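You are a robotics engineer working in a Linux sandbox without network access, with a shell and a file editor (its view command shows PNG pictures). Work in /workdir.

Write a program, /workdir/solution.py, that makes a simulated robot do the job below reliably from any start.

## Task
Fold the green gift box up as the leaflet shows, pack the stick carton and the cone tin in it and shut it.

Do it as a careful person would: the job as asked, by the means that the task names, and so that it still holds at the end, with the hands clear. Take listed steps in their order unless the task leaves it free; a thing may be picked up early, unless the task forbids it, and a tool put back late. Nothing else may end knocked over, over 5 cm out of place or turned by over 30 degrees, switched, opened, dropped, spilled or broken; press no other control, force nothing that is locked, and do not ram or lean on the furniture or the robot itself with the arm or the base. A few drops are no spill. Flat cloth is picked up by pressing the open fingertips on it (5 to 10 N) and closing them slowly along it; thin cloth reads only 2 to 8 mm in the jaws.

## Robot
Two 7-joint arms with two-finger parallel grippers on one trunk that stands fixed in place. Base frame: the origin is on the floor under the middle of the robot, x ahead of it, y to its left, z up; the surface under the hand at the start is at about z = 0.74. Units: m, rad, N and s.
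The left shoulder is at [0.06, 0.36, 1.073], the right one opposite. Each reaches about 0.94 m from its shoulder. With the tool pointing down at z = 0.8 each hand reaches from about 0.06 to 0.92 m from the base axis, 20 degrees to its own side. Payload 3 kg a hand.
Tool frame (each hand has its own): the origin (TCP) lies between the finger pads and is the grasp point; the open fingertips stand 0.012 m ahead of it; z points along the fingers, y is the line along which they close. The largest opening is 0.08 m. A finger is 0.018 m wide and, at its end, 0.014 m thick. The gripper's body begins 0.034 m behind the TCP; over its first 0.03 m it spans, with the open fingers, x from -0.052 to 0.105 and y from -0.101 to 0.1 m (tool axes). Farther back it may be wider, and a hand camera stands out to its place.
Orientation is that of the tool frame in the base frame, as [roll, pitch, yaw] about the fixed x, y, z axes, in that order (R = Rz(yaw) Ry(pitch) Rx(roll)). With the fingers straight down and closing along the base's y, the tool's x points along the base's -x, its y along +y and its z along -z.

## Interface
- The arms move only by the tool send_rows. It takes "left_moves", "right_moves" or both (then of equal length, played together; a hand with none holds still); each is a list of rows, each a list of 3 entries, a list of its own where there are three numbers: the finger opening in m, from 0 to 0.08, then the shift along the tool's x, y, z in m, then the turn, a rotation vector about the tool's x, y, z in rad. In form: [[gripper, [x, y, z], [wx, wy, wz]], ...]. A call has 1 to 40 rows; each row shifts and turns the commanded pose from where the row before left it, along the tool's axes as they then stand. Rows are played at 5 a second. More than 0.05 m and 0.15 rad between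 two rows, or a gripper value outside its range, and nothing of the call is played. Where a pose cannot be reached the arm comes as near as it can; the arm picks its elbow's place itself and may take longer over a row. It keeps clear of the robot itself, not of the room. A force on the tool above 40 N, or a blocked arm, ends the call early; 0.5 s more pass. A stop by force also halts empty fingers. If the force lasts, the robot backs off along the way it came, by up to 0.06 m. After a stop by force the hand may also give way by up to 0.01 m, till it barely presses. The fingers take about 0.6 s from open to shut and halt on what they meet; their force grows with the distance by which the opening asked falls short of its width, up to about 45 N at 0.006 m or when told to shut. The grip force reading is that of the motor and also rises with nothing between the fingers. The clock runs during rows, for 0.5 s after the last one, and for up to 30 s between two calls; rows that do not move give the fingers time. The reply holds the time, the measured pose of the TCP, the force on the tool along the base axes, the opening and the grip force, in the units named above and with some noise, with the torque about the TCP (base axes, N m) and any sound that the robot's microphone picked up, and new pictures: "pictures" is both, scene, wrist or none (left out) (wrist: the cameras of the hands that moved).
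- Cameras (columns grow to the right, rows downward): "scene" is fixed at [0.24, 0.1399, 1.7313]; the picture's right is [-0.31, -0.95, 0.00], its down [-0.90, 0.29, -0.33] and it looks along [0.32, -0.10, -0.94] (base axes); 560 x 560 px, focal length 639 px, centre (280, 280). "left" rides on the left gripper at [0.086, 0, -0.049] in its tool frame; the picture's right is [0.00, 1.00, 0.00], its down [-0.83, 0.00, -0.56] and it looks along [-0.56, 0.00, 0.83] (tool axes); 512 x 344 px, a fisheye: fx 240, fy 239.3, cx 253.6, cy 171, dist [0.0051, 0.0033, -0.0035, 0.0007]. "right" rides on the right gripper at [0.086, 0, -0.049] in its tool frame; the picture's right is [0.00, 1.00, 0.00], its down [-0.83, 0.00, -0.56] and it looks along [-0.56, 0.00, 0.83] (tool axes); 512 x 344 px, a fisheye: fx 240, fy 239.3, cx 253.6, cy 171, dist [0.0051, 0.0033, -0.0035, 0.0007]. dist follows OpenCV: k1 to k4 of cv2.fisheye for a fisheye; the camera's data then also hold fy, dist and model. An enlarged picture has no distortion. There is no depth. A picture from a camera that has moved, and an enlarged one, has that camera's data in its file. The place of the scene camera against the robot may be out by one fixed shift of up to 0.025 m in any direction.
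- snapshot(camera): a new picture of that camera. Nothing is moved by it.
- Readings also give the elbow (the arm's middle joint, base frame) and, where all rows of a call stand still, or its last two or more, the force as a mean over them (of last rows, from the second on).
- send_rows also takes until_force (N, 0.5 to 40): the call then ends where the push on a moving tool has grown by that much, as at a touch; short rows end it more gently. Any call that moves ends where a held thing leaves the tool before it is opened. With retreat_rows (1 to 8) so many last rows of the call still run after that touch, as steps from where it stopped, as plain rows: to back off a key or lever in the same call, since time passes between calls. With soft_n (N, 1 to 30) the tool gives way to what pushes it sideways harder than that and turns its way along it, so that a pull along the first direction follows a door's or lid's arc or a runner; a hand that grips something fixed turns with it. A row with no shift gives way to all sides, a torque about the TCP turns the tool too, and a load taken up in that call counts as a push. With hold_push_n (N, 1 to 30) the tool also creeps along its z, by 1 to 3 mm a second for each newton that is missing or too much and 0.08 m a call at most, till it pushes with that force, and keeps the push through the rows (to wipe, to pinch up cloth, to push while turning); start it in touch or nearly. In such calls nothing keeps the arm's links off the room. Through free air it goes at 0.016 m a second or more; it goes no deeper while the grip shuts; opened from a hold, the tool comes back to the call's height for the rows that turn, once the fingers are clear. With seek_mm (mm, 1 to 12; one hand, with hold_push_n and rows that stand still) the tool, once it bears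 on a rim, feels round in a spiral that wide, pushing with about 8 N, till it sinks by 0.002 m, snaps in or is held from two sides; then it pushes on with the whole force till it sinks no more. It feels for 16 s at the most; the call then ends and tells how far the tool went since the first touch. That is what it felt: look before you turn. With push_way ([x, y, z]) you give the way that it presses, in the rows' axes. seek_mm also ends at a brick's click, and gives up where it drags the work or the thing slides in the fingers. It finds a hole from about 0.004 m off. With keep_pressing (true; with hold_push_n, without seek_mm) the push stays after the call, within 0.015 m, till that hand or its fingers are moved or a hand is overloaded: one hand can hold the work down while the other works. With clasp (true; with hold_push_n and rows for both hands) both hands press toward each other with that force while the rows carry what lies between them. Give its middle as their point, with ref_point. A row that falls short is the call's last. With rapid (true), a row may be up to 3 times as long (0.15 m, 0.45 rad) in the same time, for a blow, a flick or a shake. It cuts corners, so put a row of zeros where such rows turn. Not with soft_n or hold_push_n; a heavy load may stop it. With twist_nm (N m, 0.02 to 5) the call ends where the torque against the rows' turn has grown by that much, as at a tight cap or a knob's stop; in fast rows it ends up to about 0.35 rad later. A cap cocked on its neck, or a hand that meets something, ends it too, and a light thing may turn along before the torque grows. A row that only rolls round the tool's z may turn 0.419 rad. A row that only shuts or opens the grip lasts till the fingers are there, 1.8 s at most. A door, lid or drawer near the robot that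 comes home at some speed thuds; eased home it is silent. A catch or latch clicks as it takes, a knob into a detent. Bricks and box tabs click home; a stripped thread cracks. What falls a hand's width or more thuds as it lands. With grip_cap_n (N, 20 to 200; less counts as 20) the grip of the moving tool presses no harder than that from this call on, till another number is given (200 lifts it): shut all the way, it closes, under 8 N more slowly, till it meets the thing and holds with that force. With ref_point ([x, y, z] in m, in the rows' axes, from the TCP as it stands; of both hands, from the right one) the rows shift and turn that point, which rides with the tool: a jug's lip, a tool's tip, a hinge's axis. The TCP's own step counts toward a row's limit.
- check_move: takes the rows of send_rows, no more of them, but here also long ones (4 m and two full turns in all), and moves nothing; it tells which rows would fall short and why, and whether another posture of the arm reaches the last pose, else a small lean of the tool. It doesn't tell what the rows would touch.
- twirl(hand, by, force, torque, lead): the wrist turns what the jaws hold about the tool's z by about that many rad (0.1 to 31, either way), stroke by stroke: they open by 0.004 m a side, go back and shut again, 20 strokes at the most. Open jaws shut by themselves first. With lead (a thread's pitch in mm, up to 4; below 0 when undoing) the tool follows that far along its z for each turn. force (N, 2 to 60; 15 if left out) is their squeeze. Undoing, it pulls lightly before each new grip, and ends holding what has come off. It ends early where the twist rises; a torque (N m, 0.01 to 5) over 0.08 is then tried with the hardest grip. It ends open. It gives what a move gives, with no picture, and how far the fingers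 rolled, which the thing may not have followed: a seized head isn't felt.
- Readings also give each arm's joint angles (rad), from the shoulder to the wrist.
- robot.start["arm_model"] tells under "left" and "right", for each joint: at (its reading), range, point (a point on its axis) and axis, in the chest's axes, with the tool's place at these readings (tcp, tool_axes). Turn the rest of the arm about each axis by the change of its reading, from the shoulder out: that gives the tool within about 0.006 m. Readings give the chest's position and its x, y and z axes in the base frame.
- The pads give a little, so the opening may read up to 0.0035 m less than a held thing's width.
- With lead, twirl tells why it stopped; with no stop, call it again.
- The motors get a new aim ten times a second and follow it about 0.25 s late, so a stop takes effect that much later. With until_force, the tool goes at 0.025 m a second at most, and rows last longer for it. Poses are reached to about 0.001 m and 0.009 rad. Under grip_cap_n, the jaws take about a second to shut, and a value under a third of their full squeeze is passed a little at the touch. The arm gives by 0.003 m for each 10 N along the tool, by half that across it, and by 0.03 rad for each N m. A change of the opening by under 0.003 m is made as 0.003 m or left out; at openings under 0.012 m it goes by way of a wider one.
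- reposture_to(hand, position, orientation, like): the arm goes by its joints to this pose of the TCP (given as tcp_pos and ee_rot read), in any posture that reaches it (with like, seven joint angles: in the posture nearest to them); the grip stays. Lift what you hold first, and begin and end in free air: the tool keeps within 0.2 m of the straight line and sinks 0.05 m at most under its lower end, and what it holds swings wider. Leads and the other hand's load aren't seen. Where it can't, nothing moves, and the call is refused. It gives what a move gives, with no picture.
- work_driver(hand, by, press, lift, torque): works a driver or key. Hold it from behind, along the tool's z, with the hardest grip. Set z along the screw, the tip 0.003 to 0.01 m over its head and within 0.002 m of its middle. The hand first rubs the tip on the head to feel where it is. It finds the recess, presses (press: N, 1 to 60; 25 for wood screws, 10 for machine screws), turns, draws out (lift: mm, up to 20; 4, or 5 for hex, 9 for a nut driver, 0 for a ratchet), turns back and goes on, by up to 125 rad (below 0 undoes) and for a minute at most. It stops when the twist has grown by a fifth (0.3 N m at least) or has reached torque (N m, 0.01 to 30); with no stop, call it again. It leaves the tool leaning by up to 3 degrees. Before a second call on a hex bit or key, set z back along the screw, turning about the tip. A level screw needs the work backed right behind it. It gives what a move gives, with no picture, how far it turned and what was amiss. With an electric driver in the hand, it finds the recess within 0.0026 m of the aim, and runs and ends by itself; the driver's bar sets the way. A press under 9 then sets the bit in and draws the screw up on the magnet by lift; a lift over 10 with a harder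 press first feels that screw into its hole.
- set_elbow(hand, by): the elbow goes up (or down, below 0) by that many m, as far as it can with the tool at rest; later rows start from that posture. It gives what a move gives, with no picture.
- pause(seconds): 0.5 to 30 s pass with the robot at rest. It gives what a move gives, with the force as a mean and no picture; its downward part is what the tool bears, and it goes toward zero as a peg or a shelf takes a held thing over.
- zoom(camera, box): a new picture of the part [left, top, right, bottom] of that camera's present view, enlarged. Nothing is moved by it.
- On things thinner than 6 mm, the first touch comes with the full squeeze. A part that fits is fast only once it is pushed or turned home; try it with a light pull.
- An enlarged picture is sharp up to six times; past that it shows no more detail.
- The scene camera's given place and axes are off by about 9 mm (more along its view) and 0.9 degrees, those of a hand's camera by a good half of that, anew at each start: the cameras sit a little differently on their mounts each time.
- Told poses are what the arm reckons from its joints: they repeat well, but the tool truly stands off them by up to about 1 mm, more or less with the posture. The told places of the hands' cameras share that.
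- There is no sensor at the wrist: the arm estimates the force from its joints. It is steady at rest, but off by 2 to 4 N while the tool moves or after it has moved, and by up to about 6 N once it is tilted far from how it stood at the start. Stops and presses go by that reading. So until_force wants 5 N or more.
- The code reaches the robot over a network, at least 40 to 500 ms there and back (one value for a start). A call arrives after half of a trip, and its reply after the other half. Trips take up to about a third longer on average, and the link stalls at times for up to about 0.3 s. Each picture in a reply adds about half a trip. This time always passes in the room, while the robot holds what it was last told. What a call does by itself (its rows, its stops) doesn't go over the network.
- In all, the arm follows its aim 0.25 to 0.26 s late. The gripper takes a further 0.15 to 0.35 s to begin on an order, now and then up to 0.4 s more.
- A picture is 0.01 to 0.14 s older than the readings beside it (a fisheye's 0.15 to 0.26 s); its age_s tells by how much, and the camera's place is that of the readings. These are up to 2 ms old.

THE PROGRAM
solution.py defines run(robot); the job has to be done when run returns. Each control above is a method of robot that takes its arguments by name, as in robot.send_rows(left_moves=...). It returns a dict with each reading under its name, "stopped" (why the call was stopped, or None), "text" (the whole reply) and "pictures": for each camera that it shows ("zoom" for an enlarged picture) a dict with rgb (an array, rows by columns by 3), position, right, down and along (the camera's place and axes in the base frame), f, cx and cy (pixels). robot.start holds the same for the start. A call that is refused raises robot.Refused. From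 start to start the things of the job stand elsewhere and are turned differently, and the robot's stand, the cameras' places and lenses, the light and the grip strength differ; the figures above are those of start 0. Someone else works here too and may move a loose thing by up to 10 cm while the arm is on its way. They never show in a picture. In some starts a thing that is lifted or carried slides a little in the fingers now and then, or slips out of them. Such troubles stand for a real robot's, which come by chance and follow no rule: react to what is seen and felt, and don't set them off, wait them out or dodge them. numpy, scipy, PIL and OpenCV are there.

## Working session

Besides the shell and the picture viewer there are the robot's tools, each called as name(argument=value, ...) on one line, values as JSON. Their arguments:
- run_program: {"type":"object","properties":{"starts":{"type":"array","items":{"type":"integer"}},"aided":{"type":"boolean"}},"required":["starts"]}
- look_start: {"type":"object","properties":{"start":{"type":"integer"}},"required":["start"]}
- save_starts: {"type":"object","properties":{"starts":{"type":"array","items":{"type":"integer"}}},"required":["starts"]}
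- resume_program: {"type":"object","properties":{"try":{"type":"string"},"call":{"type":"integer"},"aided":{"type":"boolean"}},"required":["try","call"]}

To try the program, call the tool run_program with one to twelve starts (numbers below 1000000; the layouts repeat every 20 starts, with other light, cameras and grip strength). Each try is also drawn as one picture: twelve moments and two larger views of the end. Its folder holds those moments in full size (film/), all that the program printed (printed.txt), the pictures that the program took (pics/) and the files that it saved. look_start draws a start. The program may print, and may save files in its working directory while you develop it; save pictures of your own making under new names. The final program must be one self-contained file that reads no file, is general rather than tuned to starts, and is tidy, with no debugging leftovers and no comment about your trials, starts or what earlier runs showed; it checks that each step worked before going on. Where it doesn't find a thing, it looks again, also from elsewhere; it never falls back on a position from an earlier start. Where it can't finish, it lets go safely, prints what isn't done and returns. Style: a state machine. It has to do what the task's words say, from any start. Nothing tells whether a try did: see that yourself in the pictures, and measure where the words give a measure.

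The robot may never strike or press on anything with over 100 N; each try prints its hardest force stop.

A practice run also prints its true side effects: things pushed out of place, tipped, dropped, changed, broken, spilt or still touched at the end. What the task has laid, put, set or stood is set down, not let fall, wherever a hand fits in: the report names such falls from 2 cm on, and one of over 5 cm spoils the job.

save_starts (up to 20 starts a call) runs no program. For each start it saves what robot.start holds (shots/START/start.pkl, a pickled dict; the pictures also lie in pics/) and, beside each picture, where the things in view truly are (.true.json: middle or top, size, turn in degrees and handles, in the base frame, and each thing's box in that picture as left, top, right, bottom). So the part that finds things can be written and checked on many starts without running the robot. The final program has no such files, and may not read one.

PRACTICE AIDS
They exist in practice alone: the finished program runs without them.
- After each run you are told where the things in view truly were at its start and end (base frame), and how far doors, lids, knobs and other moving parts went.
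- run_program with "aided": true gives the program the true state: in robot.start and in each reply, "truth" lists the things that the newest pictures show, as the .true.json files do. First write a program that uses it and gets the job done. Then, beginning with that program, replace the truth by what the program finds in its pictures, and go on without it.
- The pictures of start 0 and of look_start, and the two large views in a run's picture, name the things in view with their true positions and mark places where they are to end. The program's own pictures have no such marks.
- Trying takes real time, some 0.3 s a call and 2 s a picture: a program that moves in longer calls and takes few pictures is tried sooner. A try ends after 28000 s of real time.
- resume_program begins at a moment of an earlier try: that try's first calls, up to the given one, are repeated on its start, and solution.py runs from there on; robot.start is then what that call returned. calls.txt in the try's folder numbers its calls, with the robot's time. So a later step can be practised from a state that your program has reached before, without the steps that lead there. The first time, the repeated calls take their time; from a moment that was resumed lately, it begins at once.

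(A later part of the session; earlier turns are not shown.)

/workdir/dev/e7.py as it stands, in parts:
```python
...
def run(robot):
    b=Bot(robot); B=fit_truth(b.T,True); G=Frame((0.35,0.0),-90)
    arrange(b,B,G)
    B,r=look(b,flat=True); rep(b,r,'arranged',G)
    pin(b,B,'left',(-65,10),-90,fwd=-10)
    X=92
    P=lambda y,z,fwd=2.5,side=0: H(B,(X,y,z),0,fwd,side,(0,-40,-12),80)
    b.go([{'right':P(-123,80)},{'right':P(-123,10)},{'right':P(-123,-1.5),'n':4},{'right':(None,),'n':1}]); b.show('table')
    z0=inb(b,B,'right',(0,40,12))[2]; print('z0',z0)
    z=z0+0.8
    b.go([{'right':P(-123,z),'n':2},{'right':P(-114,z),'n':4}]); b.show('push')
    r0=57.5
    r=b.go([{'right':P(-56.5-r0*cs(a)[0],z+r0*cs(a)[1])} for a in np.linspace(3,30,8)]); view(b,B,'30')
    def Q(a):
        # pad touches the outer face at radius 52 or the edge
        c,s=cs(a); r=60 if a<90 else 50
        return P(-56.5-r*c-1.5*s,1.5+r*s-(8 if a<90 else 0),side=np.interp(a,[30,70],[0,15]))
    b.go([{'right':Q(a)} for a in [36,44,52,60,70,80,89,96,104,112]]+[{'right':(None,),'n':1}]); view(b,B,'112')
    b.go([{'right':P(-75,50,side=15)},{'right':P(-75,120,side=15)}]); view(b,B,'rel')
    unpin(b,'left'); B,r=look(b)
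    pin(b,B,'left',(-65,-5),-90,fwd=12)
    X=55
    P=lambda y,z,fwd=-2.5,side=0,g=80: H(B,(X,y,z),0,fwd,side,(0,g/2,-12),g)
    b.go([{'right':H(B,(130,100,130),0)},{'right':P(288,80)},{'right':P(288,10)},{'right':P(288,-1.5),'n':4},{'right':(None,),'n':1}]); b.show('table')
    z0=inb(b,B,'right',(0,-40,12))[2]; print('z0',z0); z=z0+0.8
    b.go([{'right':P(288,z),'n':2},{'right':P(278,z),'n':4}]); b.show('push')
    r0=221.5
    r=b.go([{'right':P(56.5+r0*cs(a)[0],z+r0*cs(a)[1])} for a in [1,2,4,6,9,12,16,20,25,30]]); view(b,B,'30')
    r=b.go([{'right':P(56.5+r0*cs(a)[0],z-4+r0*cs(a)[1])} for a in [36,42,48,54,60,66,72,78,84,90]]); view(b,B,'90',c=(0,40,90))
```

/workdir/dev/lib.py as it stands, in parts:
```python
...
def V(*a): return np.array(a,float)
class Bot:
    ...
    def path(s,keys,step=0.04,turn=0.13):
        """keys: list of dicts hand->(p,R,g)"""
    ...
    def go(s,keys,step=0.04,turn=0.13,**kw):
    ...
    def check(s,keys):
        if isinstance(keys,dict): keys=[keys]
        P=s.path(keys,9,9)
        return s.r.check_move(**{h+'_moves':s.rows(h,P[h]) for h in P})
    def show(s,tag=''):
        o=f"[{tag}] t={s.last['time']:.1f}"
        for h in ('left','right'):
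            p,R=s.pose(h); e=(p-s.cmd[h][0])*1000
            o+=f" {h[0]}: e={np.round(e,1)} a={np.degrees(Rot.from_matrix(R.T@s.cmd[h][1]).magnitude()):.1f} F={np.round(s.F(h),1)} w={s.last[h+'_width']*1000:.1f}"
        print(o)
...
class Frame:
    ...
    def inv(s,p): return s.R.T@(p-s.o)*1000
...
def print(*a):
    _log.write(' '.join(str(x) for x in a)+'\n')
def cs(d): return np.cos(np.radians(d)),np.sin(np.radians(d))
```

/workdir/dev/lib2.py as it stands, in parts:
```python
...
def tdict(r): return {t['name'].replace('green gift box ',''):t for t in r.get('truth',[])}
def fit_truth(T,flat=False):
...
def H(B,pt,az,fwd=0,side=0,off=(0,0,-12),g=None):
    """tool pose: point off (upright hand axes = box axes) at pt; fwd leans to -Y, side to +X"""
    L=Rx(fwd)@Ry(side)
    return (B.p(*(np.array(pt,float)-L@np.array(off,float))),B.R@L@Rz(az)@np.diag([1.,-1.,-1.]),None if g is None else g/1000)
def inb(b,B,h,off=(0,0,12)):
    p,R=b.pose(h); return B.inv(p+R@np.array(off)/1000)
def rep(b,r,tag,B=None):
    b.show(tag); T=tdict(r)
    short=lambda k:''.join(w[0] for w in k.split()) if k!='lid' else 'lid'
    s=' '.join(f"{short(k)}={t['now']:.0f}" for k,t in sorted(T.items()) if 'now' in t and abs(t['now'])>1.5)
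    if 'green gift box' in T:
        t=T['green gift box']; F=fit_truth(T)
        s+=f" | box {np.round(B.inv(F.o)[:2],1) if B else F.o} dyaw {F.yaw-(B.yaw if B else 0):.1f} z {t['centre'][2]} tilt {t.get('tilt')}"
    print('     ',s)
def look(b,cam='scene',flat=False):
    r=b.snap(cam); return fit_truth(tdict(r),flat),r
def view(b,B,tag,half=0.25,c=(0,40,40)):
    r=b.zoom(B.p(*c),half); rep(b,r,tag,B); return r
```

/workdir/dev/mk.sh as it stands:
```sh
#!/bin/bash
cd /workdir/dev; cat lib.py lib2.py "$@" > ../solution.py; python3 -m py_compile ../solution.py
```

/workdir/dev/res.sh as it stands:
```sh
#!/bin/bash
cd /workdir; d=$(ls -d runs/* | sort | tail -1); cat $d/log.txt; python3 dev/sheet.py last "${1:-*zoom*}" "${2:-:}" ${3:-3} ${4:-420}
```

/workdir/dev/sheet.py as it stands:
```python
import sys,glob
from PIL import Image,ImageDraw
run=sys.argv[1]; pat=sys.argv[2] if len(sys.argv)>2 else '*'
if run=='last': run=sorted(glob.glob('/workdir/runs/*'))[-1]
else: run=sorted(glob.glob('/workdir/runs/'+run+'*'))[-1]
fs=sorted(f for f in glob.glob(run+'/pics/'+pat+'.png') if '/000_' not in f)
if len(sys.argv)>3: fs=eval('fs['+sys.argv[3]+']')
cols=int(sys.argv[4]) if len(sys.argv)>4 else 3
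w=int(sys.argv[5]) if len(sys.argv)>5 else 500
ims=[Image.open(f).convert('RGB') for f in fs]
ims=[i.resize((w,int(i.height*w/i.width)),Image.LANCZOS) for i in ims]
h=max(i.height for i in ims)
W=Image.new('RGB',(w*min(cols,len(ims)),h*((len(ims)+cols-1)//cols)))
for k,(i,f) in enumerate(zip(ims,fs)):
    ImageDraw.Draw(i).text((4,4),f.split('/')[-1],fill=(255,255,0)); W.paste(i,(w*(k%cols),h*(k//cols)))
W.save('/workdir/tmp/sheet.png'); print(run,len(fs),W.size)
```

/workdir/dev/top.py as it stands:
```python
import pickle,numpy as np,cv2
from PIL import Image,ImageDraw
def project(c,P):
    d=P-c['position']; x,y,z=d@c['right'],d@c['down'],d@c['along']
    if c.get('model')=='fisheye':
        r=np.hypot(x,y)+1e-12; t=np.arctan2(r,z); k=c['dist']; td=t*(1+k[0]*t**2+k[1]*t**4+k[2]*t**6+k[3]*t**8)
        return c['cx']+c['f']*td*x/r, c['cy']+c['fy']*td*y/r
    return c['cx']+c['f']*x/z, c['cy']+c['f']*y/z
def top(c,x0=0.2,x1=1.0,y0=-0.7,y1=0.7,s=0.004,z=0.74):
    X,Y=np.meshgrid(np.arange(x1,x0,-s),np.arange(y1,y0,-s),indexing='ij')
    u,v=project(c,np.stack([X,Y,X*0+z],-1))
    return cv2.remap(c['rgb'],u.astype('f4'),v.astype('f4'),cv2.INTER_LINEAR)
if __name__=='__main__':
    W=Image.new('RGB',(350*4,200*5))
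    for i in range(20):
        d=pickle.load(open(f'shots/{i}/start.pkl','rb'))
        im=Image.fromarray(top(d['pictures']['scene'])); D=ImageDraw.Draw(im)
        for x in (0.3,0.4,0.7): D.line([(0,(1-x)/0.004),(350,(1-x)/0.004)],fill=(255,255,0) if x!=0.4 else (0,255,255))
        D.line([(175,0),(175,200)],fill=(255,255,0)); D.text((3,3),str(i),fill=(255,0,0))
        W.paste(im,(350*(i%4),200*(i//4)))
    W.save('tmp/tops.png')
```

run_program(starts=[3], aided=true)

```text
start 3: the program ran to its end; ended at 37 s after 20 calls; force stops 7, the hardest at 40 N; side effects: gift mailer is still touched; picture: runs/016_start3/film.png
truly, at the start (base frame, m): green gift box middle [0.414, 0.024, 0.741], turned -93.0 degrees; stick carton middle [0.451, 0.382, 0.749], turned -108.0 degrees; green gift box inside top [0.418, 0.023, 0.743], turned -93.0 degrees; cone tin middle [0.603, -0.231, 0.749], turned 101.0 degrees; green gift box right lid wing middle [0.581, -0.104, 0.741], turned to 0.0 degrees (shut 90.0, open 0.0); green gift box right back ear middle [0.493, -0.11, 0.741], turned to 0.0 degrees (shut 90.0, open 0.0); green gift box right outer wall middle [0.407, -0.115, 0.741], turned to 0.0 degrees (shut 90.0, open 0.0); green gift box right wall top middle [0.405, -0.149, 0.741], turned to 0.0 degrees (shut 90.0, open 0.0); green gift box lid middle [0.586, 0.015, 0.741], turned to -0.0 degrees (shut 90.0, open 0.0); green gift box back wall middle [0.501, 0.019, 0.741], turned to -0.0 degrees (shut 90.0, open 0.0); green gift box right inner wall middle [0.404, -0.182, 0.741], turned to 0.0 degrees (shut 90.0, open 0.0); green gift box tuck flap middle [0.668, 0.011, 0.741], turned to -0.0 degrees (shut 90.0, open 0.0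); green gift box left lid wing middle [0.593, 0.134, 0.741], turned to 0.0 degrees (shut 90.0, open 0.0); green gift box left back ear middle [0.506, 0.149, 0.741], turned to 0.0 degrees (shut 90.0, open 0.0); leaflet middle [0.818, -0.014, 0.873], turned -94.0 degrees; green gift box left inner wall middle [0.424, 0.23, 0.741], turned to 0.0 degrees (shut 90.0, open 0.0)
truly, at the end (base frame, m): green gift box middle [0.382, 0.021, 0.741], turned -93.0 degrees; stick carton middle [0.451, 0.382, 0.749], turned -108.0 degrees; green gift box inside top [0.386, 0.021, 0.743], turned -93.0 degrees; cone tin middle [0.603, -0.231, 0.749], turned 101.0 degrees; green gift box front wall middle [0.295, 0.025, 0.742], turned to 0.1 degrees (shut 90.0, open 0.0); green gift box back wall middle [0.469, 0.017, 0.742], turned to 0.0 degrees (shut 90.0, open 0.0); green gift box left front ear middle [0.302, 0.155, 0.742], turned to 0.0 degrees (shut 90.0, open 0.0); green gift box left outer wall middle [0.388, 0.16, 0.742], turned to 0.0 degrees (shut 90.0, open 0.0); green gift box right front ear middle [0.29, -0.105, 0.742], turned to 0.0 degrees (shut 90.0, open 0.0); green gift box right outer wall middle [0.375, -0.118, 0.742], turned to 0.0 degrees (shut 90.0, open 0.0); green gift box left wall top middle [0.39, 0.194, 0.742], turned to -0.0 degrees (shut 90.0, open 0.0); green gift box left back ear middle [0.473, 0.147, 0.742], turned to 0.0 degrees (shut 90.0, open 0.0); green gift box right wall top middle [0.374, -0.151, 0.742], turned to 0.0 degrees (shut 90.0, open 0.0); green gift box right back ear middle [0.461, -0.113, 0.742], turned to 0.0 degrees (shut 90.0, open 0.0); green gift box left inner wall middle [0.391, 0.227, 0.742], turned to -0.0 degrees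 (shut 90.0, open 0.0); green gift box lid middle [0.554, 0.013, 0.742], turned to -0.0 degrees (shut 90.0, open 0.0)
truly, parts that move: green gift box right lid wing turns from 90 (shut) to 0 (open) degrees: 0 at the start, 0 to 0 on the way, 0 at the end; green gift box right back ear turns from 90 (shut) to 0 (open) degrees: 0 at the start, 0 to 0 on the way, 0 at the end; green gift box right outer wall turns from 90 (shut) to 0 (open) degrees: 0 at the start, 0 to 0.1 on the way, 0 at the end; green gift box right wall top turns from 90 (shut) to 0 (open) degrees: 0 at the start, 0 to 0 on the way, 0 at the end; green gift box lid turns from 90 (shut) to 0 (open) degrees: -0 at the start, -0 to -0 on the way, -0 at the end; green gift box back wall turns from 90 (shut) to 0 (open) degrees: -0 at the start, -0 to -0 on the way, 0 at the end; green gift box right inner wall turns from 90 (shut) to 0 (open) degrees: 0 at the start, 0 to 0 on the way, 0 at the end; green gift box tuck flap turns from 90 (shut) to 0 (open) degrees: -0 at the start, -0 to -0 on the way, -0 at the end
```

```bash
cd /workdir; dev/res.sh '*' '-1:' 1 512 | cut -c1-110
```

```text
[z1.5 v2 d-20] t=8.7 l: e=[0.7 0.3 1.7] a=0.3 F=[6.1 0.9 5.3] w=80.0 r: e=[-0.7  0.6 -0.1] a=0.0 F=[0.2 2.1 0.
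    moved -7.5 x 1.3 yaw -0.0
[z1.5 v4 d-20] t=12.0 l: e=[ 0.6 -0.3  1.6] a=0.3 F=[ 6.5 -1.6  4.3] w=80.0 r: e=[-0.7  0.6 -0.1] a=0.0 F=[0.4
    moved -7.5 x 1.9 yaw 0.2
NOTE stopped in row 3 (left hand): the force on the tool passed its limit at 40 N (the readings are from after
[z1.5 v7 d21] t=14.8 l: e=[0. 0. 0.] a=0.0 F=[-3.1 -0.7 -0.4] w=80.0 r: e=[-0.6  0.7 -0.1] a=0.0 F=[-0.5  1.1 
    moved 2.9 x 2.2 yaw 0.2
NOTE stopped in row 2 (left hand): the force on the tool passed its limit at 40 N (the readings are from after
[z-1 v1 d-10] t=18.4 l: e=[ 1.3 -1.7  4. ] a=0.3 F=[ 4.2 -1.7  7.5] w=80.0 r: e=[-0.7  0.6 -0.1] a=0.0 F=[-0.7
    moved 1.7 x 2.5 yaw 0.0
NOTE stopped in row 10 (left hand): the force on the tool passed its limit at 40 N (the readings are from afte
[z-1 v2 d-20] t=22.6 l: e=[0. 0. 0.] a=0.0 F=[ 0.  -0.7  2.2] w=80.0 r: e=[-0.7  0.6 -0.1] a=0.0 F=[-0.7  0.3 
    moved -9.5 x 2.0 yaw 0.1
NOTE stopped in row 4 (left hand): the force on the tool passed its limit at 40 N (the readings are from after
[z-1 v4 d20] t=25.6 l: e=[0. 0. 0.] a=0.0 F=[-1.   0.5  0.8] w=80.0 r: e=[-0.6  0.7 -0.1] a=0.0 F=[-0.6 -0.2 -
    moved 1.2 x 2.7 yaw 0.2
NOTE stopped in row 2 (left hand): the force on the tool passed its limit at 40 N (the readings are from after
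NOTE stopped in row 9 (left hand): the force on the tool passed its limit at 40 N (the readings are from after
[z-4 v2 d-20] t=30.0 l: e=[0. 0. 0.] a=0.0 F=[ 1.7 -0.9 -1. ] w=80.0 r: e=[-0.7  0.7 -0.1] a=0.0 F=[-1.2  1.1 
    moved -2.8 x 3.0 yaw 0.0
NOTE stopped in row 3 (left hand): the force on the tool passed its limit at 40 N (the readings are from after
[z-4 v4 d-20] t=32.8 l: e=[0. 0. 0.] a=0.0 F=[-0.5  1.  -0.3] w=80.0 r: e=[-0.6  0.6 -0.1] a=0.0 F=[-0.7  0.9 
    moved -3.8 x 3.7 yaw 0.1
[z2.3 v3 d-21] t=36.5 l: e=[0.5 0.3 0.8] a=0.3 F=[2.8 1.1 2. ] w=80.0 r: e=[-0.7  0.7 -0.1] a=0.0 F=[-0.2  1. 
    moved -6.7 x 4.4 yaw 0.2
/workdir/runs/016_start3 1 (512, 344)
```

```bash
cd /workdir; cat > dev/rect.py <<'E'
import sys,json,numpy as np,cv2
sys.path.insert(0,'/workdir/dev')
from top import project,top
from PIL import Image,ImageDraw
def load(f):
    c=json.load(open(f[:-4]+'.json')); c={k:np.array(v) if isinstance(v,list) else v for k,v in c.items()}; c['rgb']=np.array(Image.open(f).convert('RGB')); return c
if __name__=='__main__':
    W=Image.new('RGB',(700*len(sys.argv[1:]),500))
    for i,f in enumerate(sys.argv[1:]):
        c=load(f); im=Image.fromarray(top(c,0.1,0.6,-0.35,0.35,0.001)); D=ImageDraw.Draw(im)
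        for x in (0.2,0.25,0.3): D.line([(0,(0.6-x)/0.001),(700,(0.6-x)/0.001)],fill=(255,255,0)); D.text((0,(0.6-x)/0.001),str(x))
        W.paste(im,(700*i,0))
    W.save('/workdir/tmp/r.png')
E
ls runs/016_start3/pics | head; cat runs/015_start3/pics/020_right.json; python3 dev/rect.py runs/015_start3/pics/020_right.png runs/015_start3/pics/005_right.png
```

```text
000_left.json
000_left.png
000_right.json
000_right.png
000_scene.json
000_scene.png
005_left.json
005_left.png
007_left.json
007_left.png
{"position": [0.2201, -0.1122, 0.8124], "right": [-0.6712, 0.7412, 0.0003], "down": [0.611, 0.553, 0.5665], "along": [0.4198, 0.3806, -0.824], "f": 240.0, "cx": 253.6, "cy": 171.0, "fy": 239.3, "dist": [0.0051, 0.0033, -0.0035, 0.0007], "model": "fisheye", "age_s": 0.226}
```

View /workdir/tmp/r.png

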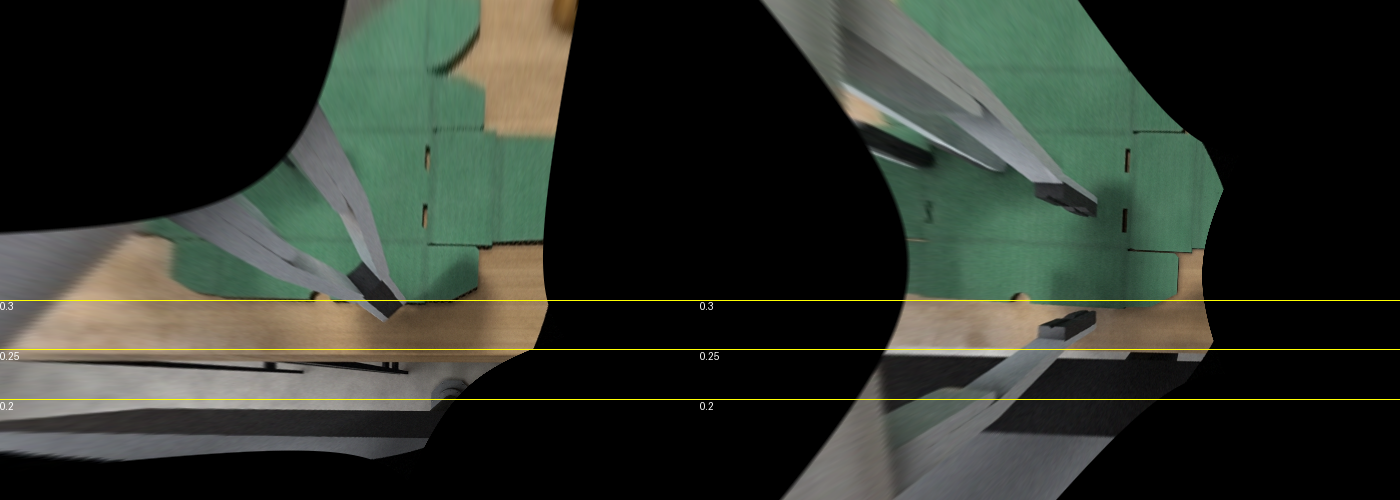

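```bash
cd /workdir/dev; cat > st.py <<'E'
SG={'left':-1,'right':1}
def cage(b,B,G):
    def K(F,x,y,z): return {h:H(F,(s*x,y,z),-90,0,0,(-s*14,0,-12),0) for h,s in SG.items()}
    b.go([K(B,165,133,90),K(B,165,133,8),{**K(B,165,133,-1.5),'n':4},{'left':(None,),'n':1}]); b.show('table')
    z={h:inb(b,B,h)[2] for h in SG}; print(z); z=np.mean(list(z.values()))+0.9
    b.go([{**K(B,165,133,z),'n':1},{**K(B,127,123.5,z),'step':0.008}]); b.show('caged')
    n=int(np.ceil(max(np.linalg.norm(B.p(s*127,123,0)-G.p(s*127,123,0)) for s in (-1,1))/0.01))
    ks=[]
    for i in range(1,n+1):
        t=i/n; F=Frame(B.o+(G.o-B.o)*t,B.yaw+(G.yaw-B.yaw)*t); ks.append(K(F,127,123.5,z))
    b.go(ks); b.show('moved')
    b.go([{**K(G,140,127,z+1),'n':2},K(G,160,127,120)])
def pin(b,B,h,pt,az,fwd=0,side=0,g=60,depth=7):
    x,y=pt; z=3+9*abs(np.sin(np.radians(fwd)))
    b.go([{h:H(B,(x,y,100),az,fwd,side,g=g)},{h:H(B,(x,y,14),az,fwd,side,g=g)},{h:H(B,(x,y,z),az,fwd,side),'n':3},{h:H(B,(x,y,z-depth),az,fwd,side),'n':3}]); b.show('pin')
def unpin(b,h,up=0.014):
    p,R=b.cmd[h]; b.go({h:(p+V(0,0,up),R),'n':3})
def chk(b,tag,keys):
    r=b.check(keys); print('CHECK',tag,r['text'][:330].replace('\n',' | '))
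E
cat > e10.py <<'E'
def run(robot):
    b=Bot(robot); B=fit_truth(b.T,True); G=Frame((0.329,0.0),-90)
    cage(b,B,G)
    B,r=look(b,flat=True); rep(b,r,'arranged',G)
    for dx in (0,-0.04):
      F=Frame(B.o+V(dx,0,0),-90)
      for phi in (20,35,50):
        chk(b,f'{dx} lift {phi}',{'right':H(F,(90,-117,-10),0,phi,0,(0,-40,-12),80)})
        chk(b,f'{dx} tilt {phi}',{'right':H(F,(70,-56.5,1.5),0,phi,0,(0,0,-46),80)})
    pin(b,B,'left',(-65,10),-90,fwd=-10)
    X=92
    P=lambda y,z,fwd,side=0: H(B,(X,y,z),0,fwd,side,(0,-40,-6),80)
    b.go([{'right':P(-128,100,0)},{'right':P(-128,30,22)},{'right':P(-126,-5,22),'n':3},{'right':P(-117,-5,22),'n':2}]); b.show('under')
    for zs in ([-3,-1],[1,3],[6,9],[13,17,21]):
        r=b.go([{'right':P(-56.5-np.sqrt(58**2-max(z,0)**2),z,22)} for z in zs]+[{'right':(None,),'n':1}],pictures='wrist'); rep(b,r,f'z{zs[-1]}',B)
    def Q(a):
        c,s=cs(a); r=58 if a<90 else 54
        return P(-56.5-r*c-1.5*s,1.5+r*s,np.interp(a,[20,70],[22,0]),np.interp(a,[30,70],[0,15]))
    b.go([{'right':Q(a)} for a in [28,36,44,52,60,70,80,89,96,104,112]]+[{'right':(None,),'n':1}]); view(b,B,'112')
    b.go([{'right':P(-80,55,0,15)}]); view(b,B,'rel')
E
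./mk.sh st.py e10.py
```

```text
(no output)
```

run_program(starts=[3], aided=true)

```text
start 3: the program ran to its end; ended at 37 s after 27 calls; force stops 0; side effects: gift mailer is still touched; picture: runs/017_start3/film.png
truly, at the start (base frame, m): green gift box middle [0.414, 0.024, 0.741], turned -93.0 degrees; stick carton middle [0.451, 0.382, 0.749], turned -108.0 degrees; green gift box inside top [0.418, 0.023, 0.743], turned -93.0 degrees; cone tin middle [0.603, -0.231, 0.749], turned 101.0 degrees; green gift box right lid wing middle [0.581, -0.104, 0.741], turned to 0.0 degrees (shut 90.0, open 0.0); green gift box right back ear middle [0.493, -0.11, 0.741], turned to 0.0 degrees (shut 90.0, open 0.0); green gift box right outer wall middle [0.407, -0.115, 0.741], turned to 0.0 degrees (shut 90.0, open 0.0); green gift box right wall top middle [0.405, -0.149, 0.741], turned to 0.0 degrees (shut 90.0, open 0.0); green gift box lid middle [0.586, 0.015, 0.741], turned to -0.0 degrees (shut 90.0, open 0.0); green gift box back wall middle [0.501, 0.019, 0.741], turned to -0.0 degrees (shut 90.0, open 0.0); green gift box right inner wall middle [0.404, -0.182, 0.741], turned to 0.0 degrees (shut 90.0, open 0.0); green gift box tuck flap middle [0.668, 0.011, 0.741], turned to -0.0 degrees (shut 90.0, open 0.0); green gift box left lid wing middle [0.593, 0.134, 0.741], turned to 0.0 degrees (shut 90.0, open 0.0); green gift box left back ear middle [0.506, 0.149, 0.741], turned to 0.0 degrees (shut 90.0, open 0.0); leaflet middle [0.818, -0.014, 0.873], turned -94.0 degrees; green gift box left inner wall middle [0.424, 0.23, 0.741], turned to 0.0 degrees (shut 90.0, open 0.0)
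truly, at the end (base frame, m): green gift box middle [0.335, 0.004, 0.741], turned -88.0 degrees; stick carton middle [0.451, 0.382, 0.749], turned -108.0 degrees; green gift box inside top [0.339, 0.004, 0.743], turned -88.0 degrees; cone tin middle [0.603, -0.231, 0.749], turned 101.0 degrees; green gift box right front ear middle [0.256, -0.129, 0.748], turned to 0.0 degrees (shut 90.0, open 0.0); green gift box left outer wall middle [0.329, 0.143, 0.742], turned to 0.1 degrees (shut 90.0, open 0.0); green gift box right outer wall middle [0.341, -0.135, 0.742], turned to 0.1 degrees (shut 90.0, open 0.0); green gift box left back ear middle [0.415, 0.137, 0.742], turned to 0.1 degrees (shut 90.0, open 0.0); green gift box back wall middle [0.422, 0.008, 0.742], turned to 0.0 degrees (shut 90.0, open 0.0); green gift box left wall top middle [0.328, 0.177, 0.742], turned to 0.0 degrees (shut 90.0, open 0.0); green gift box front wall middle [0.249, 0.001, 0.748], turned to 13.0 degrees (shut 90.0, open 0.0); green gift box right wall top middle [0.342, -0.169, 0.742], turned to 0.0 degrees (shut 90.0, open 0.0); green gift box left front ear middle [0.245, 0.13, 0.748], turned to 0.0 degrees (shut 90.0, open 0.0); green gift box right inner wall middle [0.344, -0.202, 0.742], turned to -0.0 degrees (shut 90.0, open 0.0); green gift box left inner wall middle [0.327, 0.21, 0.742], turned to -0.0 degrees (shut 90.0, open 0.0); green gift box right back ear middle [0.426, -0.122, 0.742], turned to 0.1 degrees (shut 90.0, open 0.0)
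truly, parts that move: green gift box right lid wing turns from 90 (shut) to 0 (open) degrees: 0 at the start, 0 to 0 on the way, 0 at the end; green gift box right back ear turns from 90 (shut) to 0 (open) degrees: 0 at the start, 0 to 0.1 on the way, 0.1 at the end; green gift box right outer wall turns from 90 (shut) to 0 (open) degrees: 0 at the start, 0 to 0.1 on the way, 0.1 at the end; green gift box right wall top turns from 90 (shut) to 0 (open) degrees: 0 at the start, 0 to 0 on the way, 0 at the end; green gift box lid turns from 90 (shut) to 0 (open) degrees: -0 at the start, -0 to -0 on the way, 0 at the end; green gift box back wall turns from 90 (shut) to 0 (open) degrees: -0 at the start, -0 to 0.3 on the way, 0 at the end; green gift box right inner wall turns from 90 (shut) to 0 (open) degrees: 0 at the start, 0 to 0 on the way, -0 at the end; green gift box tuck flap turns from 90 (shut) to 0 (open) degrees: -0 at the start, -0 to -0 on the way, -0 at the end
```

```bash
cd /workdir; dev/res.sh '*' '-6:' 3 460; cat runs/017*/calls.txt | tr '\n' ';'
```

```text
[table] t=3.5 l: e=[-0.1  0.5  1.7] a=0.1 F=[-1.6  3.   6.5] w=0.0 r: e=[0.4 0.1 2.1] a=0.0 F=[-1.7  0.4  1.7] w=0.0
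{'left': np.float64(0.20001521926948929), 'right': np.float64(0.6000021074296091)}
[caged] t=5.6 l: e=[-0.1  1.1 -0.5] a=0.1 F=[-0.6  2.2 -0.2] w=0.0 r: e=[-0.3  0.1 -0. ] a=0.1 F=[ 0.5  0.5 -0.2] w=0.0
[moved] t=8.4 l: e=[ 0.1  0.6 -0. ] a=0.4 F=[ 1.3  2.2 -1. ] w=0.0 r: e=[0.1 0.4 0.6] a=0.3 F=[ 0.9  0.9 -0.5] w=0.0
[arranged] t=10.3 l: e=[-0.2 -0.1 -0.5] a=0.3 F=[ 1.6  0.4 -0.7] w=0.0 r: e=[ 0.1 -0.4 -0.7] a=0.3 F=[-0.1  0.2 -1.1] w=0.0
       | box [-5.7  0.9] dyaw 0.0 z 0.742 tilt 0
CHECK 0 lift 20 every row is in reach
CHECK 0 tilt 20 every row is in reach
CHECK 0 lift 35 right hand would fall short: row 1 (row 1: the arm would meet the robot's body; short by 0.011 m and 0.07 rad; no clear posture reaches the last pose from here; it does with the tool turned by [-0.157, 0.192, -0.105] rad about the base axes)
CHECK 0 tilt 35 every row is in reach
CHECK 0 lift 50 right hand would fall short: row 1 (row 1: the arm would meet the robot's body; short by 0.039 m and 0.244 rad; no clear posture reaches the last pose from here; it does with the tool turned by [-0.244, 0.367, -0.279] rad about the base axes)
CHECK 0 tilt 50 right hand would fall short: row 1 (row 1: the arm would meet the robot's body; short by 0.032 m and 0.209 rad; no clear posture reaches the last pose from here; it does with the tool turned by [0.0, 0.262, 0.0] rad about the base axes)
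CHECK -0.04 lift 20 every row is in reach
CHECK -0.04 tilt 20 every row is in reach
CHECK -0.04 lift 35 right hand would fall short: row 1 (row 1: the arm would meet the robot's body; short by 0.012 m and 0.07 rad; no clear posture reaches the last pose from here; it does with the tool turned by [-0.157, 0.192, -0.105] rad about the base axes)
CHECK -0.04 tilt 35 every row is in reach
CHECK -0.04 lift 50 right hand would fall short: row 1 (row 1: the arm would meet the robot's body; short by 0.045 m and 0.262 rad; no clear posture reaches the last pose from here; it does with the tool turned by [-0.244, 0.367, -0.279] rad about the base axes)
CHECK -0.04 tilt 50 right hand would fall short: row 1 (row 1: the arm would meet the robot's body; short by 0.04 m and 0.227 rad; no clear posture reaches the last pose from here; it does with the tool turned by [0.0, 0.262, 0.0] rad about the base axes)
[pin] t=18.5 l: e=[-0.6 -0.1  6.8] a=0.3 F=[-2.8  1.8 20.9] w=59.7 r: e=[-0.1 -0.2  0.5] a=0.3 F=[ 0.3  1.2 -1.1] w=0.0
[under] t=24.1 l: e=[-0.5 -0.2  6.7] a=0.3 F=[-3.1  1.6 21.1] w=59.7 r: e=[-0.2 -0.2 -0.4] a=0.3 F=[0.9 1.7 0. ] w=80.0
[z-1] t=25.6 l: e=[-0.4 -0.2  6.7] a=0.4 F=[-3.1  1.8 20.9] w=59.7 r: e=[-0.7 -0.2 -0. ] a=0.2 F=[-1.4 -1.5 -1.5] w=80.0
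      fw=3 | box [0.2 0.6] dyaw -0.0 z 0.741 tilt 0
[z3] t=27.2 l: e=[-0.3 -0.3  6.7] a=0.3 F=[-3.   1.8 21.1] w=59.7 r: e=[-0.2 -0.  -0.1] a=0.3 F=[-1.8  1.  -1.9] w=80.0
      fw=7 | box [0.2 0.8] dyaw 0.2 z 0.741 tilt 0
[z9] t=28.9 l: e=[ 0.4 -0.4  6.9] a=0.5 F=[-4.5  2.4 19.9] w=59.7 r: e=[-0.2 -0.6 -0.4] a=0.3 F=[-1.4  1.1 -2.3] w=80.0
      fw=9 | box [0.4 1.6] dyaw 0.4 z 0.741 tilt 0
[z21] t=30.7 l: e=[ 1.1 -0.7  7.2] a=1.0 F=[-2.3  2.1 19.9] w=59.7 r: e=[-1.4 -0.4 -1.2] a=0.3 F=[-3.  -0.6 -4.1] w=80.0
      fw=16 | box [0.8 2.6] dyaw 0.9 z 0.742 tilt 0
[112] t=34.3 l: e=[ 2.  -1.   6.7] a=0.7 F=[-0.2  2.9 17.8] w=59.3 r: e=[-0.1 -0.5 -0.2] a=0.3 F=[1.7 0.  0. ] w=80.0
      fw=13 | box [1.6 5.8] dyaw 2.2 z 0.741 tilt 0
[rel] t=36.2 l: e=[ 2.  -1.   6.7] a=0.8 F=[-0.1  2.9 17.9] w=59.3 r: e=[0.  0.  0.6] a=0.3 F=[1.4 0.9 0.5] w=80.0
      fw=13 | box [1.6 5.8] dyaw 2.2 z 0.741 tilt 0
/workdir/runs/017_start3 6 (1380, 920)
1 3.5 s send_rows;2 5.6 s send_rows;3 8.4 s send_rows;4 10.3 s send_rows;5 10.7 s snapshot;6 11.2 s check_move;7 11.6 s check_move;8 11.9 s check_move;9 12.2 s check_move;10 12.6 s check_move;11 12.9 s check_move;12 13.3 s check_move;13 13.7 s check_move;14 14.0 s check_move;15 14.4 s check_move;16 14.7 s check_move;17 15.1 s check_move;18 18.5 s send_rows;19 24.1 s send_rows;20 25.6 s send_rows;21 27.2 s send_rows;22 28.9 s send_rows;23 30.7 s send_rows;24 34.3 s send_rows;25 34.6 s zoom;26 36.2 s send_rows;27 36.5 s zoom;
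```

View /workdir/tmp/sheet.png

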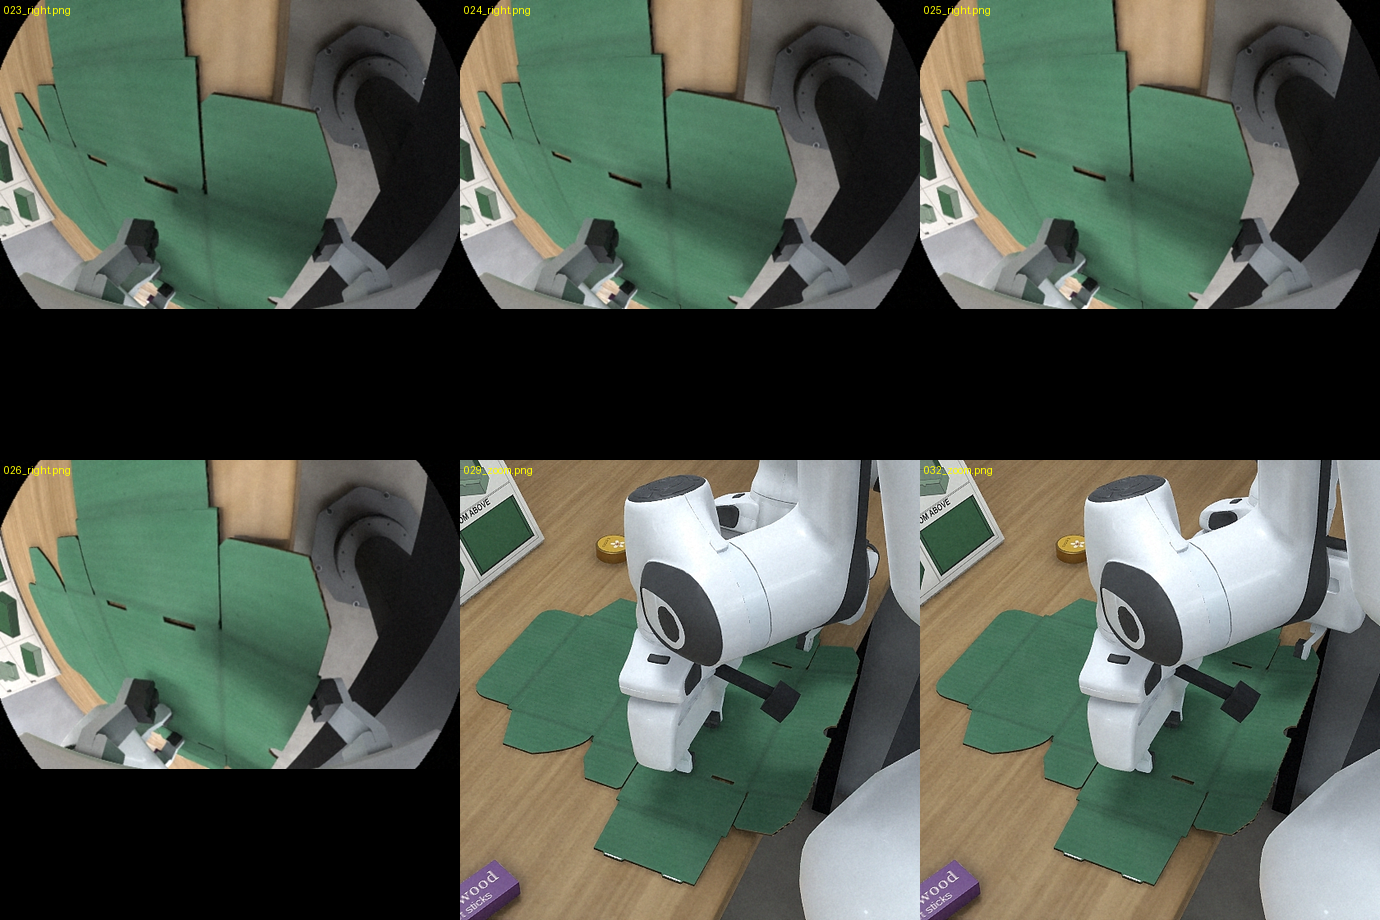

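```bash
cd /workdir/dev; cat >> st.py <<'E'
def hold(B,h,phi=90,r=44,X=60,side=20,g=None,d=0,up=0):
    s=SG[h]; c,sn=cs(phi)
    return H(B,(s*X,-56.5-r*c-d*sn,1.5+r*sn-d*c+up),90-90*s,90-phi,s*side,(0,0,0),g)
def front(b,B):
    b.go({'right':H(B,(150,-60,130),0,g=80),'left':H(B,(-40,35,100),-90,-10,g=80)})
    pin(b,B,'left',(-40,35),-90,fwd=-10,g=80,depth=9)
    h='right'
    b.go([{h:hold(B,h,65,100,d=25,g=80)},{h:hold(B,h,65,26,d=22)},{h:hold(B,h,65,27,d=14),'n':2},{h:hold(B,h,65,36,d=6),'n':2},{h:hold(B,h,65,44),'n':2}]); view(b,B,'under')
    r=b.go({h:(None,None,0.0),'n':6},pictures='wrist'); rep(b,r,'pinched',B); print(r['right_finger_force'])
    unpin(b,'left'); b.go({'left':H(B,(-160,100,150),-90)})
    r=b.go([{h:hold(B,h,a)} for a in (72,79,86,93,100,107,113,113)],pictures='wrist'); rep(b,r,'113',B)
    r=b.go([{h:hold(B,h,a)} for a in (106,99,93,90,90)],pictures='wrist'); rep(b,r,'90',B)
E
cat > e11.py <<'E'
def run(robot):
    b=Bot(robot); B=fit_truth(b.T,True)
    front(b,B); h='right'
    for phi,up in ((75,0),(60,0),(60,30),(60,60)):
        b.go([{h:hold(B,h,phi,up=up),'step':0.01},{h:(None,),'n':2}],turn=0.06); r=view(b,B,f'tilt {phi} {up}',c=(0,90,40)); T=tdict(r)
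        print({k:np.round(B.inv(np.array(T[k]['pivot'])),0) for k in ('back wall','lid','tuck flap') if k in T})
E
./mk.sh st.py e11.py
```

```text
(no output)
```

resume_program(try="017_start3", call=5, aided=true)

```text
start 3: the program ran to its end; ended at 43 s after 17 calls; force stops 4, the hardest at 54 N; side effects: gift mailer front is still touched; picture: runs/018_start3/film.png
truly, at the start (base frame, m): green gift box middle [0.414, 0.024, 0.741], turned -93.0 degrees; stick carton middle [0.451, 0.382, 0.749], turned -108.0 degrees; green gift box inside top [0.418, 0.023, 0.743], turned -93.0 degrees; cone tin middle [0.603, -0.231, 0.749], turned 101.0 degrees; green gift box right lid wing middle [0.581, -0.104, 0.741], turned to 0.0 degrees (shut 90.0, open 0.0); green gift box right back ear middle [0.493, -0.11, 0.741], turned to 0.0 degrees (shut 90.0, open 0.0); green gift box right outer wall middle [0.407, -0.115, 0.741], turned to 0.0 degrees (shut 90.0, open 0.0); green gift box right wall top middle [0.405, -0.149, 0.741], turned to 0.0 degrees (shut 90.0, open 0.0); green gift box lid middle [0.586, 0.015, 0.741], turned to -0.0 degrees (shut 90.0, open 0.0); green gift box back wall middle [0.501, 0.019, 0.741], turned to -0.0 degrees (shut 90.0, open 0.0); green gift box right inner wall middle [0.404, -0.182, 0.741], turned to 0.0 degrees (shut 90.0, open 0.0); green gift box tuck flap middle [0.668, 0.011, 0.741], turned to -0.0 degrees (shut 90.0, open 0.0); green gift box left lid wing middle [0.593, 0.134, 0.741], turned to 0.0 degrees (shut 90.0, open 0.0); green gift box left back ear middle [0.506, 0.149, 0.741], turned to 0.0 degrees (shut 90.0, open 0.0); leaflet middle [0.818, -0.014, 0.873], turned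 -94.0 degrees; green gift box left inner wall middle [0.424, 0.23, 0.741], turned to 0.0 degrees (shut 90.0, open 0.0)
truly, at the end (base frame, m): green gift box middle [0.336, -0.005, 0.781], turned -90.0 degrees; stick carton middle [0.451, 0.382, 0.749], turned -108.0 degrees; green gift box inside top [0.34, -0.005, 0.782], turned -90.0 degrees; cone tin middle [0.603, -0.231, 0.749], turned 101.0 degrees; green gift box front wall middle [0.265, -0.005, 0.816], turned to 51.1 degrees (shut 90.0, open 0.0); green gift box right front ear middle [0.266, -0.134, 0.816], turned to 0.0 degrees (shut 90.0, open 0.0); green gift box right outer wall middle [0.336, -0.144, 0.782], turned to 0.3 degrees (shut 90.0, open 0.0); green gift box left back ear middle [0.421, 0.125, 0.767], turned to 0.2 degrees (shut 90.0, open 0.0); green gift box right wall top middle [0.336, -0.178, 0.783], turned to -0.1 degrees (shut 90.0, open 0.0); green gift box left wall top middle [0.336, 0.168, 0.78], turned to -0.0 degrees (shut 90.0, open 0.0); green gift box left outer wall middle [0.336, 0.134, 0.78], turned to 0.1 degrees (shut 90.0, open 0.0); green gift box left inner wall middle [0.336, 0.201, 0.78], turned to -0.0 degrees (shut 90.0, open 0.0); green gift box left front ear middle [0.266, 0.125, 0.815], turned to -0.0 degrees (shut 90.0, open 0.0); green gift box left lid wing middle [0.507, 0.114, 0.755], turned to 0.1 degrees (shut 90.0, open 0.0); green gift box right inner wall middle [0.336, -0.211, 0.783], turned to -0.0 degrees (shut 90.0, open 0.0); green gift box back wall middle [0.422, -0.005, 0.768], turned to 0.8 degrees (shut 90.0, open 0.0)
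truly, parts that move: green gift box right lid wing turns from 90 (shut) to 0 (open) degrees: 0 at the start, 0 to 0 on the way, 0 at the end; green gift box right back ear turns from 90 (shut) to 0 (open) degrees: 0 at the start, 0 to 0.6 on the way, 0.6 at the end; green gift box right outer wall turns from 90 (shut) to 0 (open) degrees: 0 at the start, 0 to 0.7 on the way, 0.3 at the end; green gift box right wall top turns from 90 (shut) to 0 (open) degrees: 0 at the start, -0.1 to 0 on the way, -0.1 at the end; green gift box lid turns from 90 (shut) to 0 (open) degrees: -0 at the start, -0 to -0 on the way, -0 at the end; green gift box back wall turns from 90 (shut) to 0 (open) degrees: -0 at the start, -0.1 to 3.9 on the way, 0.8 at the end; green gift box right inner wall turns from 90 (shut) to 0 (open) degrees: 0 at the start, 0 to 0 on the way, -0 at the end; green gift box tuck flap turns from 90 (shut) to 0 (open) degrees: -0 at the start, -0 to -0 on the way, -0 at the end
```

```bash
cd /workdir; dev/res.sh '*zoom*' ':' 3 420; cat runs/018*/calls.txt | tr '\n' ';'
```

```text
[pin] t=17.2 l: e=[0.1 0.9 8.9] a=0.5 F=[-6.6  5.  26.7] w=79.6 r: e=[-0.1 -0.5 -0.1] a=0.1 F=[-0.7  0.6  0.6] w=80.0
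[under] t=22.8 l: e=[2.1 0.5 9.5] a=0.9 F=[-2.9  3.4 26.1] w=79.6 r: e=[-4.5 -1.8  1.4] a=0.7 F=[-5.1 -2.4 -1.1] w=80.0
      bw=4 fw=9 | box [0.8 2.4] dyaw 0.4 z 0.745 tilt 4
NOTE stopped in row 1 (left hand): the force on the tool passed its limit at 40 N (the readings are from after the stop); the commanded pose is now the measured one
[pinched] t=24.6 l: e=[ 5.5  0.4 10.3] a=1.2 F=[ 0.5 -1.1 -0.3] w=79.6 r: e=[0. 0. 0.] a=0.0 F=[3.  3.4 4.6] w=7.4
      fw=45 | box [ 7.7 14.7] dyaw 2.2 z 0.741 tilt 0
31.7
NOTE stopped in row 7 (right hand): the force on the tool passed its limit at 40 N (the readings are from after the stop); the commanded pose is now the measured one
[113] t=30.6 l: e=[ 1.4  1.1 11.1] a=1.1 F=[-1.4  1.  -0.2] w=79.6 r: e=[0. 0. 0.] a=0.0 F=[3.7 1.2 8.3] w=5.9
      fw=78 | box [11.7 16.7] dyaw -1.0 z 0.741 tilt 0
NOTE stopped in row 3 (right hand): the force on the tool passed its limit at 54 N (the readings are from after the stop); the commanded pose is now the measured one
[90] t=32.2 l: e=[ 2.1  2.  10.7] a=1.1 F=[ 0.1 -0.3 -0.9] w=79.6 r: e=[0. 0. 0.] a=0.0 F=[1.5 1.3 1.6] w=2.7
      fw=101 | box [11.1  5. ] dyaw -0.6 z 0.742 tilt 0
NOTE stopped in row 10 (right hand): the force on the tool passed its limit at 42 N (the readings are from after the stop); the commanded pose is now the measured one
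[tilt 75 0] t=35.1 l: e=[ 1.4  1.2 11.4] a=1.1 F=[-0.5 -1.4 -1.3] w=79.6 r: e=[0. 0. 0.] a=0.0 F=[0.1 2.3 4.4] w=2.7
      fw=75 | box [11.3  4.7] dyaw -0.5 z 0.742 tilt 0
{'back wall': array([12., 61.,  2.])}
[tilt 60 0] t=38.0 l: e=[ 1.3  1.2 11.4] a=1.1 F=[ 1.4  0.3 -0.3] w=79.6 r: e=[-3.3 -0.8  9.7] a=0.8 F=[-9.7  1.3 31.1] w=2.7
      fw=57 | box [11.3  6. ] dyaw -0.6 z 0.742 tilt 0
{'back wall': array([12., 62.,  2.])}
[tilt 60 30] t=40.4 l: e=[ 1.8  1.2 11.2] a=1.1 F=[ 1.5  0.8 -0.1] w=79.6 r: e=[ 0.   0.3 -1. ] a=0.4 F=[ 1.3  1.2 -0.9] w=2.7
      fw=56 | box [10.4  7.1] dyaw -0.1 z 0.756 tilt 4
{'back wall': array([11., 63., 12.])}
[tilt 60 60] t=42.8 l: e=[ 1.7  1.2 11.2] a=1.1 F=[ 0.8  1.3 -2.1] w=79.6 r: e=[ 0.3  0.2 -0. ] a=0.4 F=[ 2.2  1.6 -0.3] w=2.7
      fw=51 | box [10.6  6.3] dyaw -0.1 z 0.781 tilt 9
{'back wall': array([11., 62., 32.])}
/workdir/runs/018_start3 5 (1260, 840)
1 3.5 s send_rows;2 5.6 s send_rows;3 8.4 s send_rows;4 10.3 s send_rows;5 10.7 s snapshot;6 14.3 s send_rows;7 17.2 s send_rows;8 22.8 s send_rows;9 23.1 s zoom;10 24.6 s send_rows;11 26.3 s send_rows;12 28.2 s send_rows;13 30.6 s send_rows;14 32.2 s send_rows;15 35.1 s send_rows;16 35.5 s zoom;17 38.0 s send_rows;18 38.3 s zoom;19 40.4 s send_rows;20 40.7 s zoom;21 42.8 s send_rows;22 43.1 s zoom;
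```

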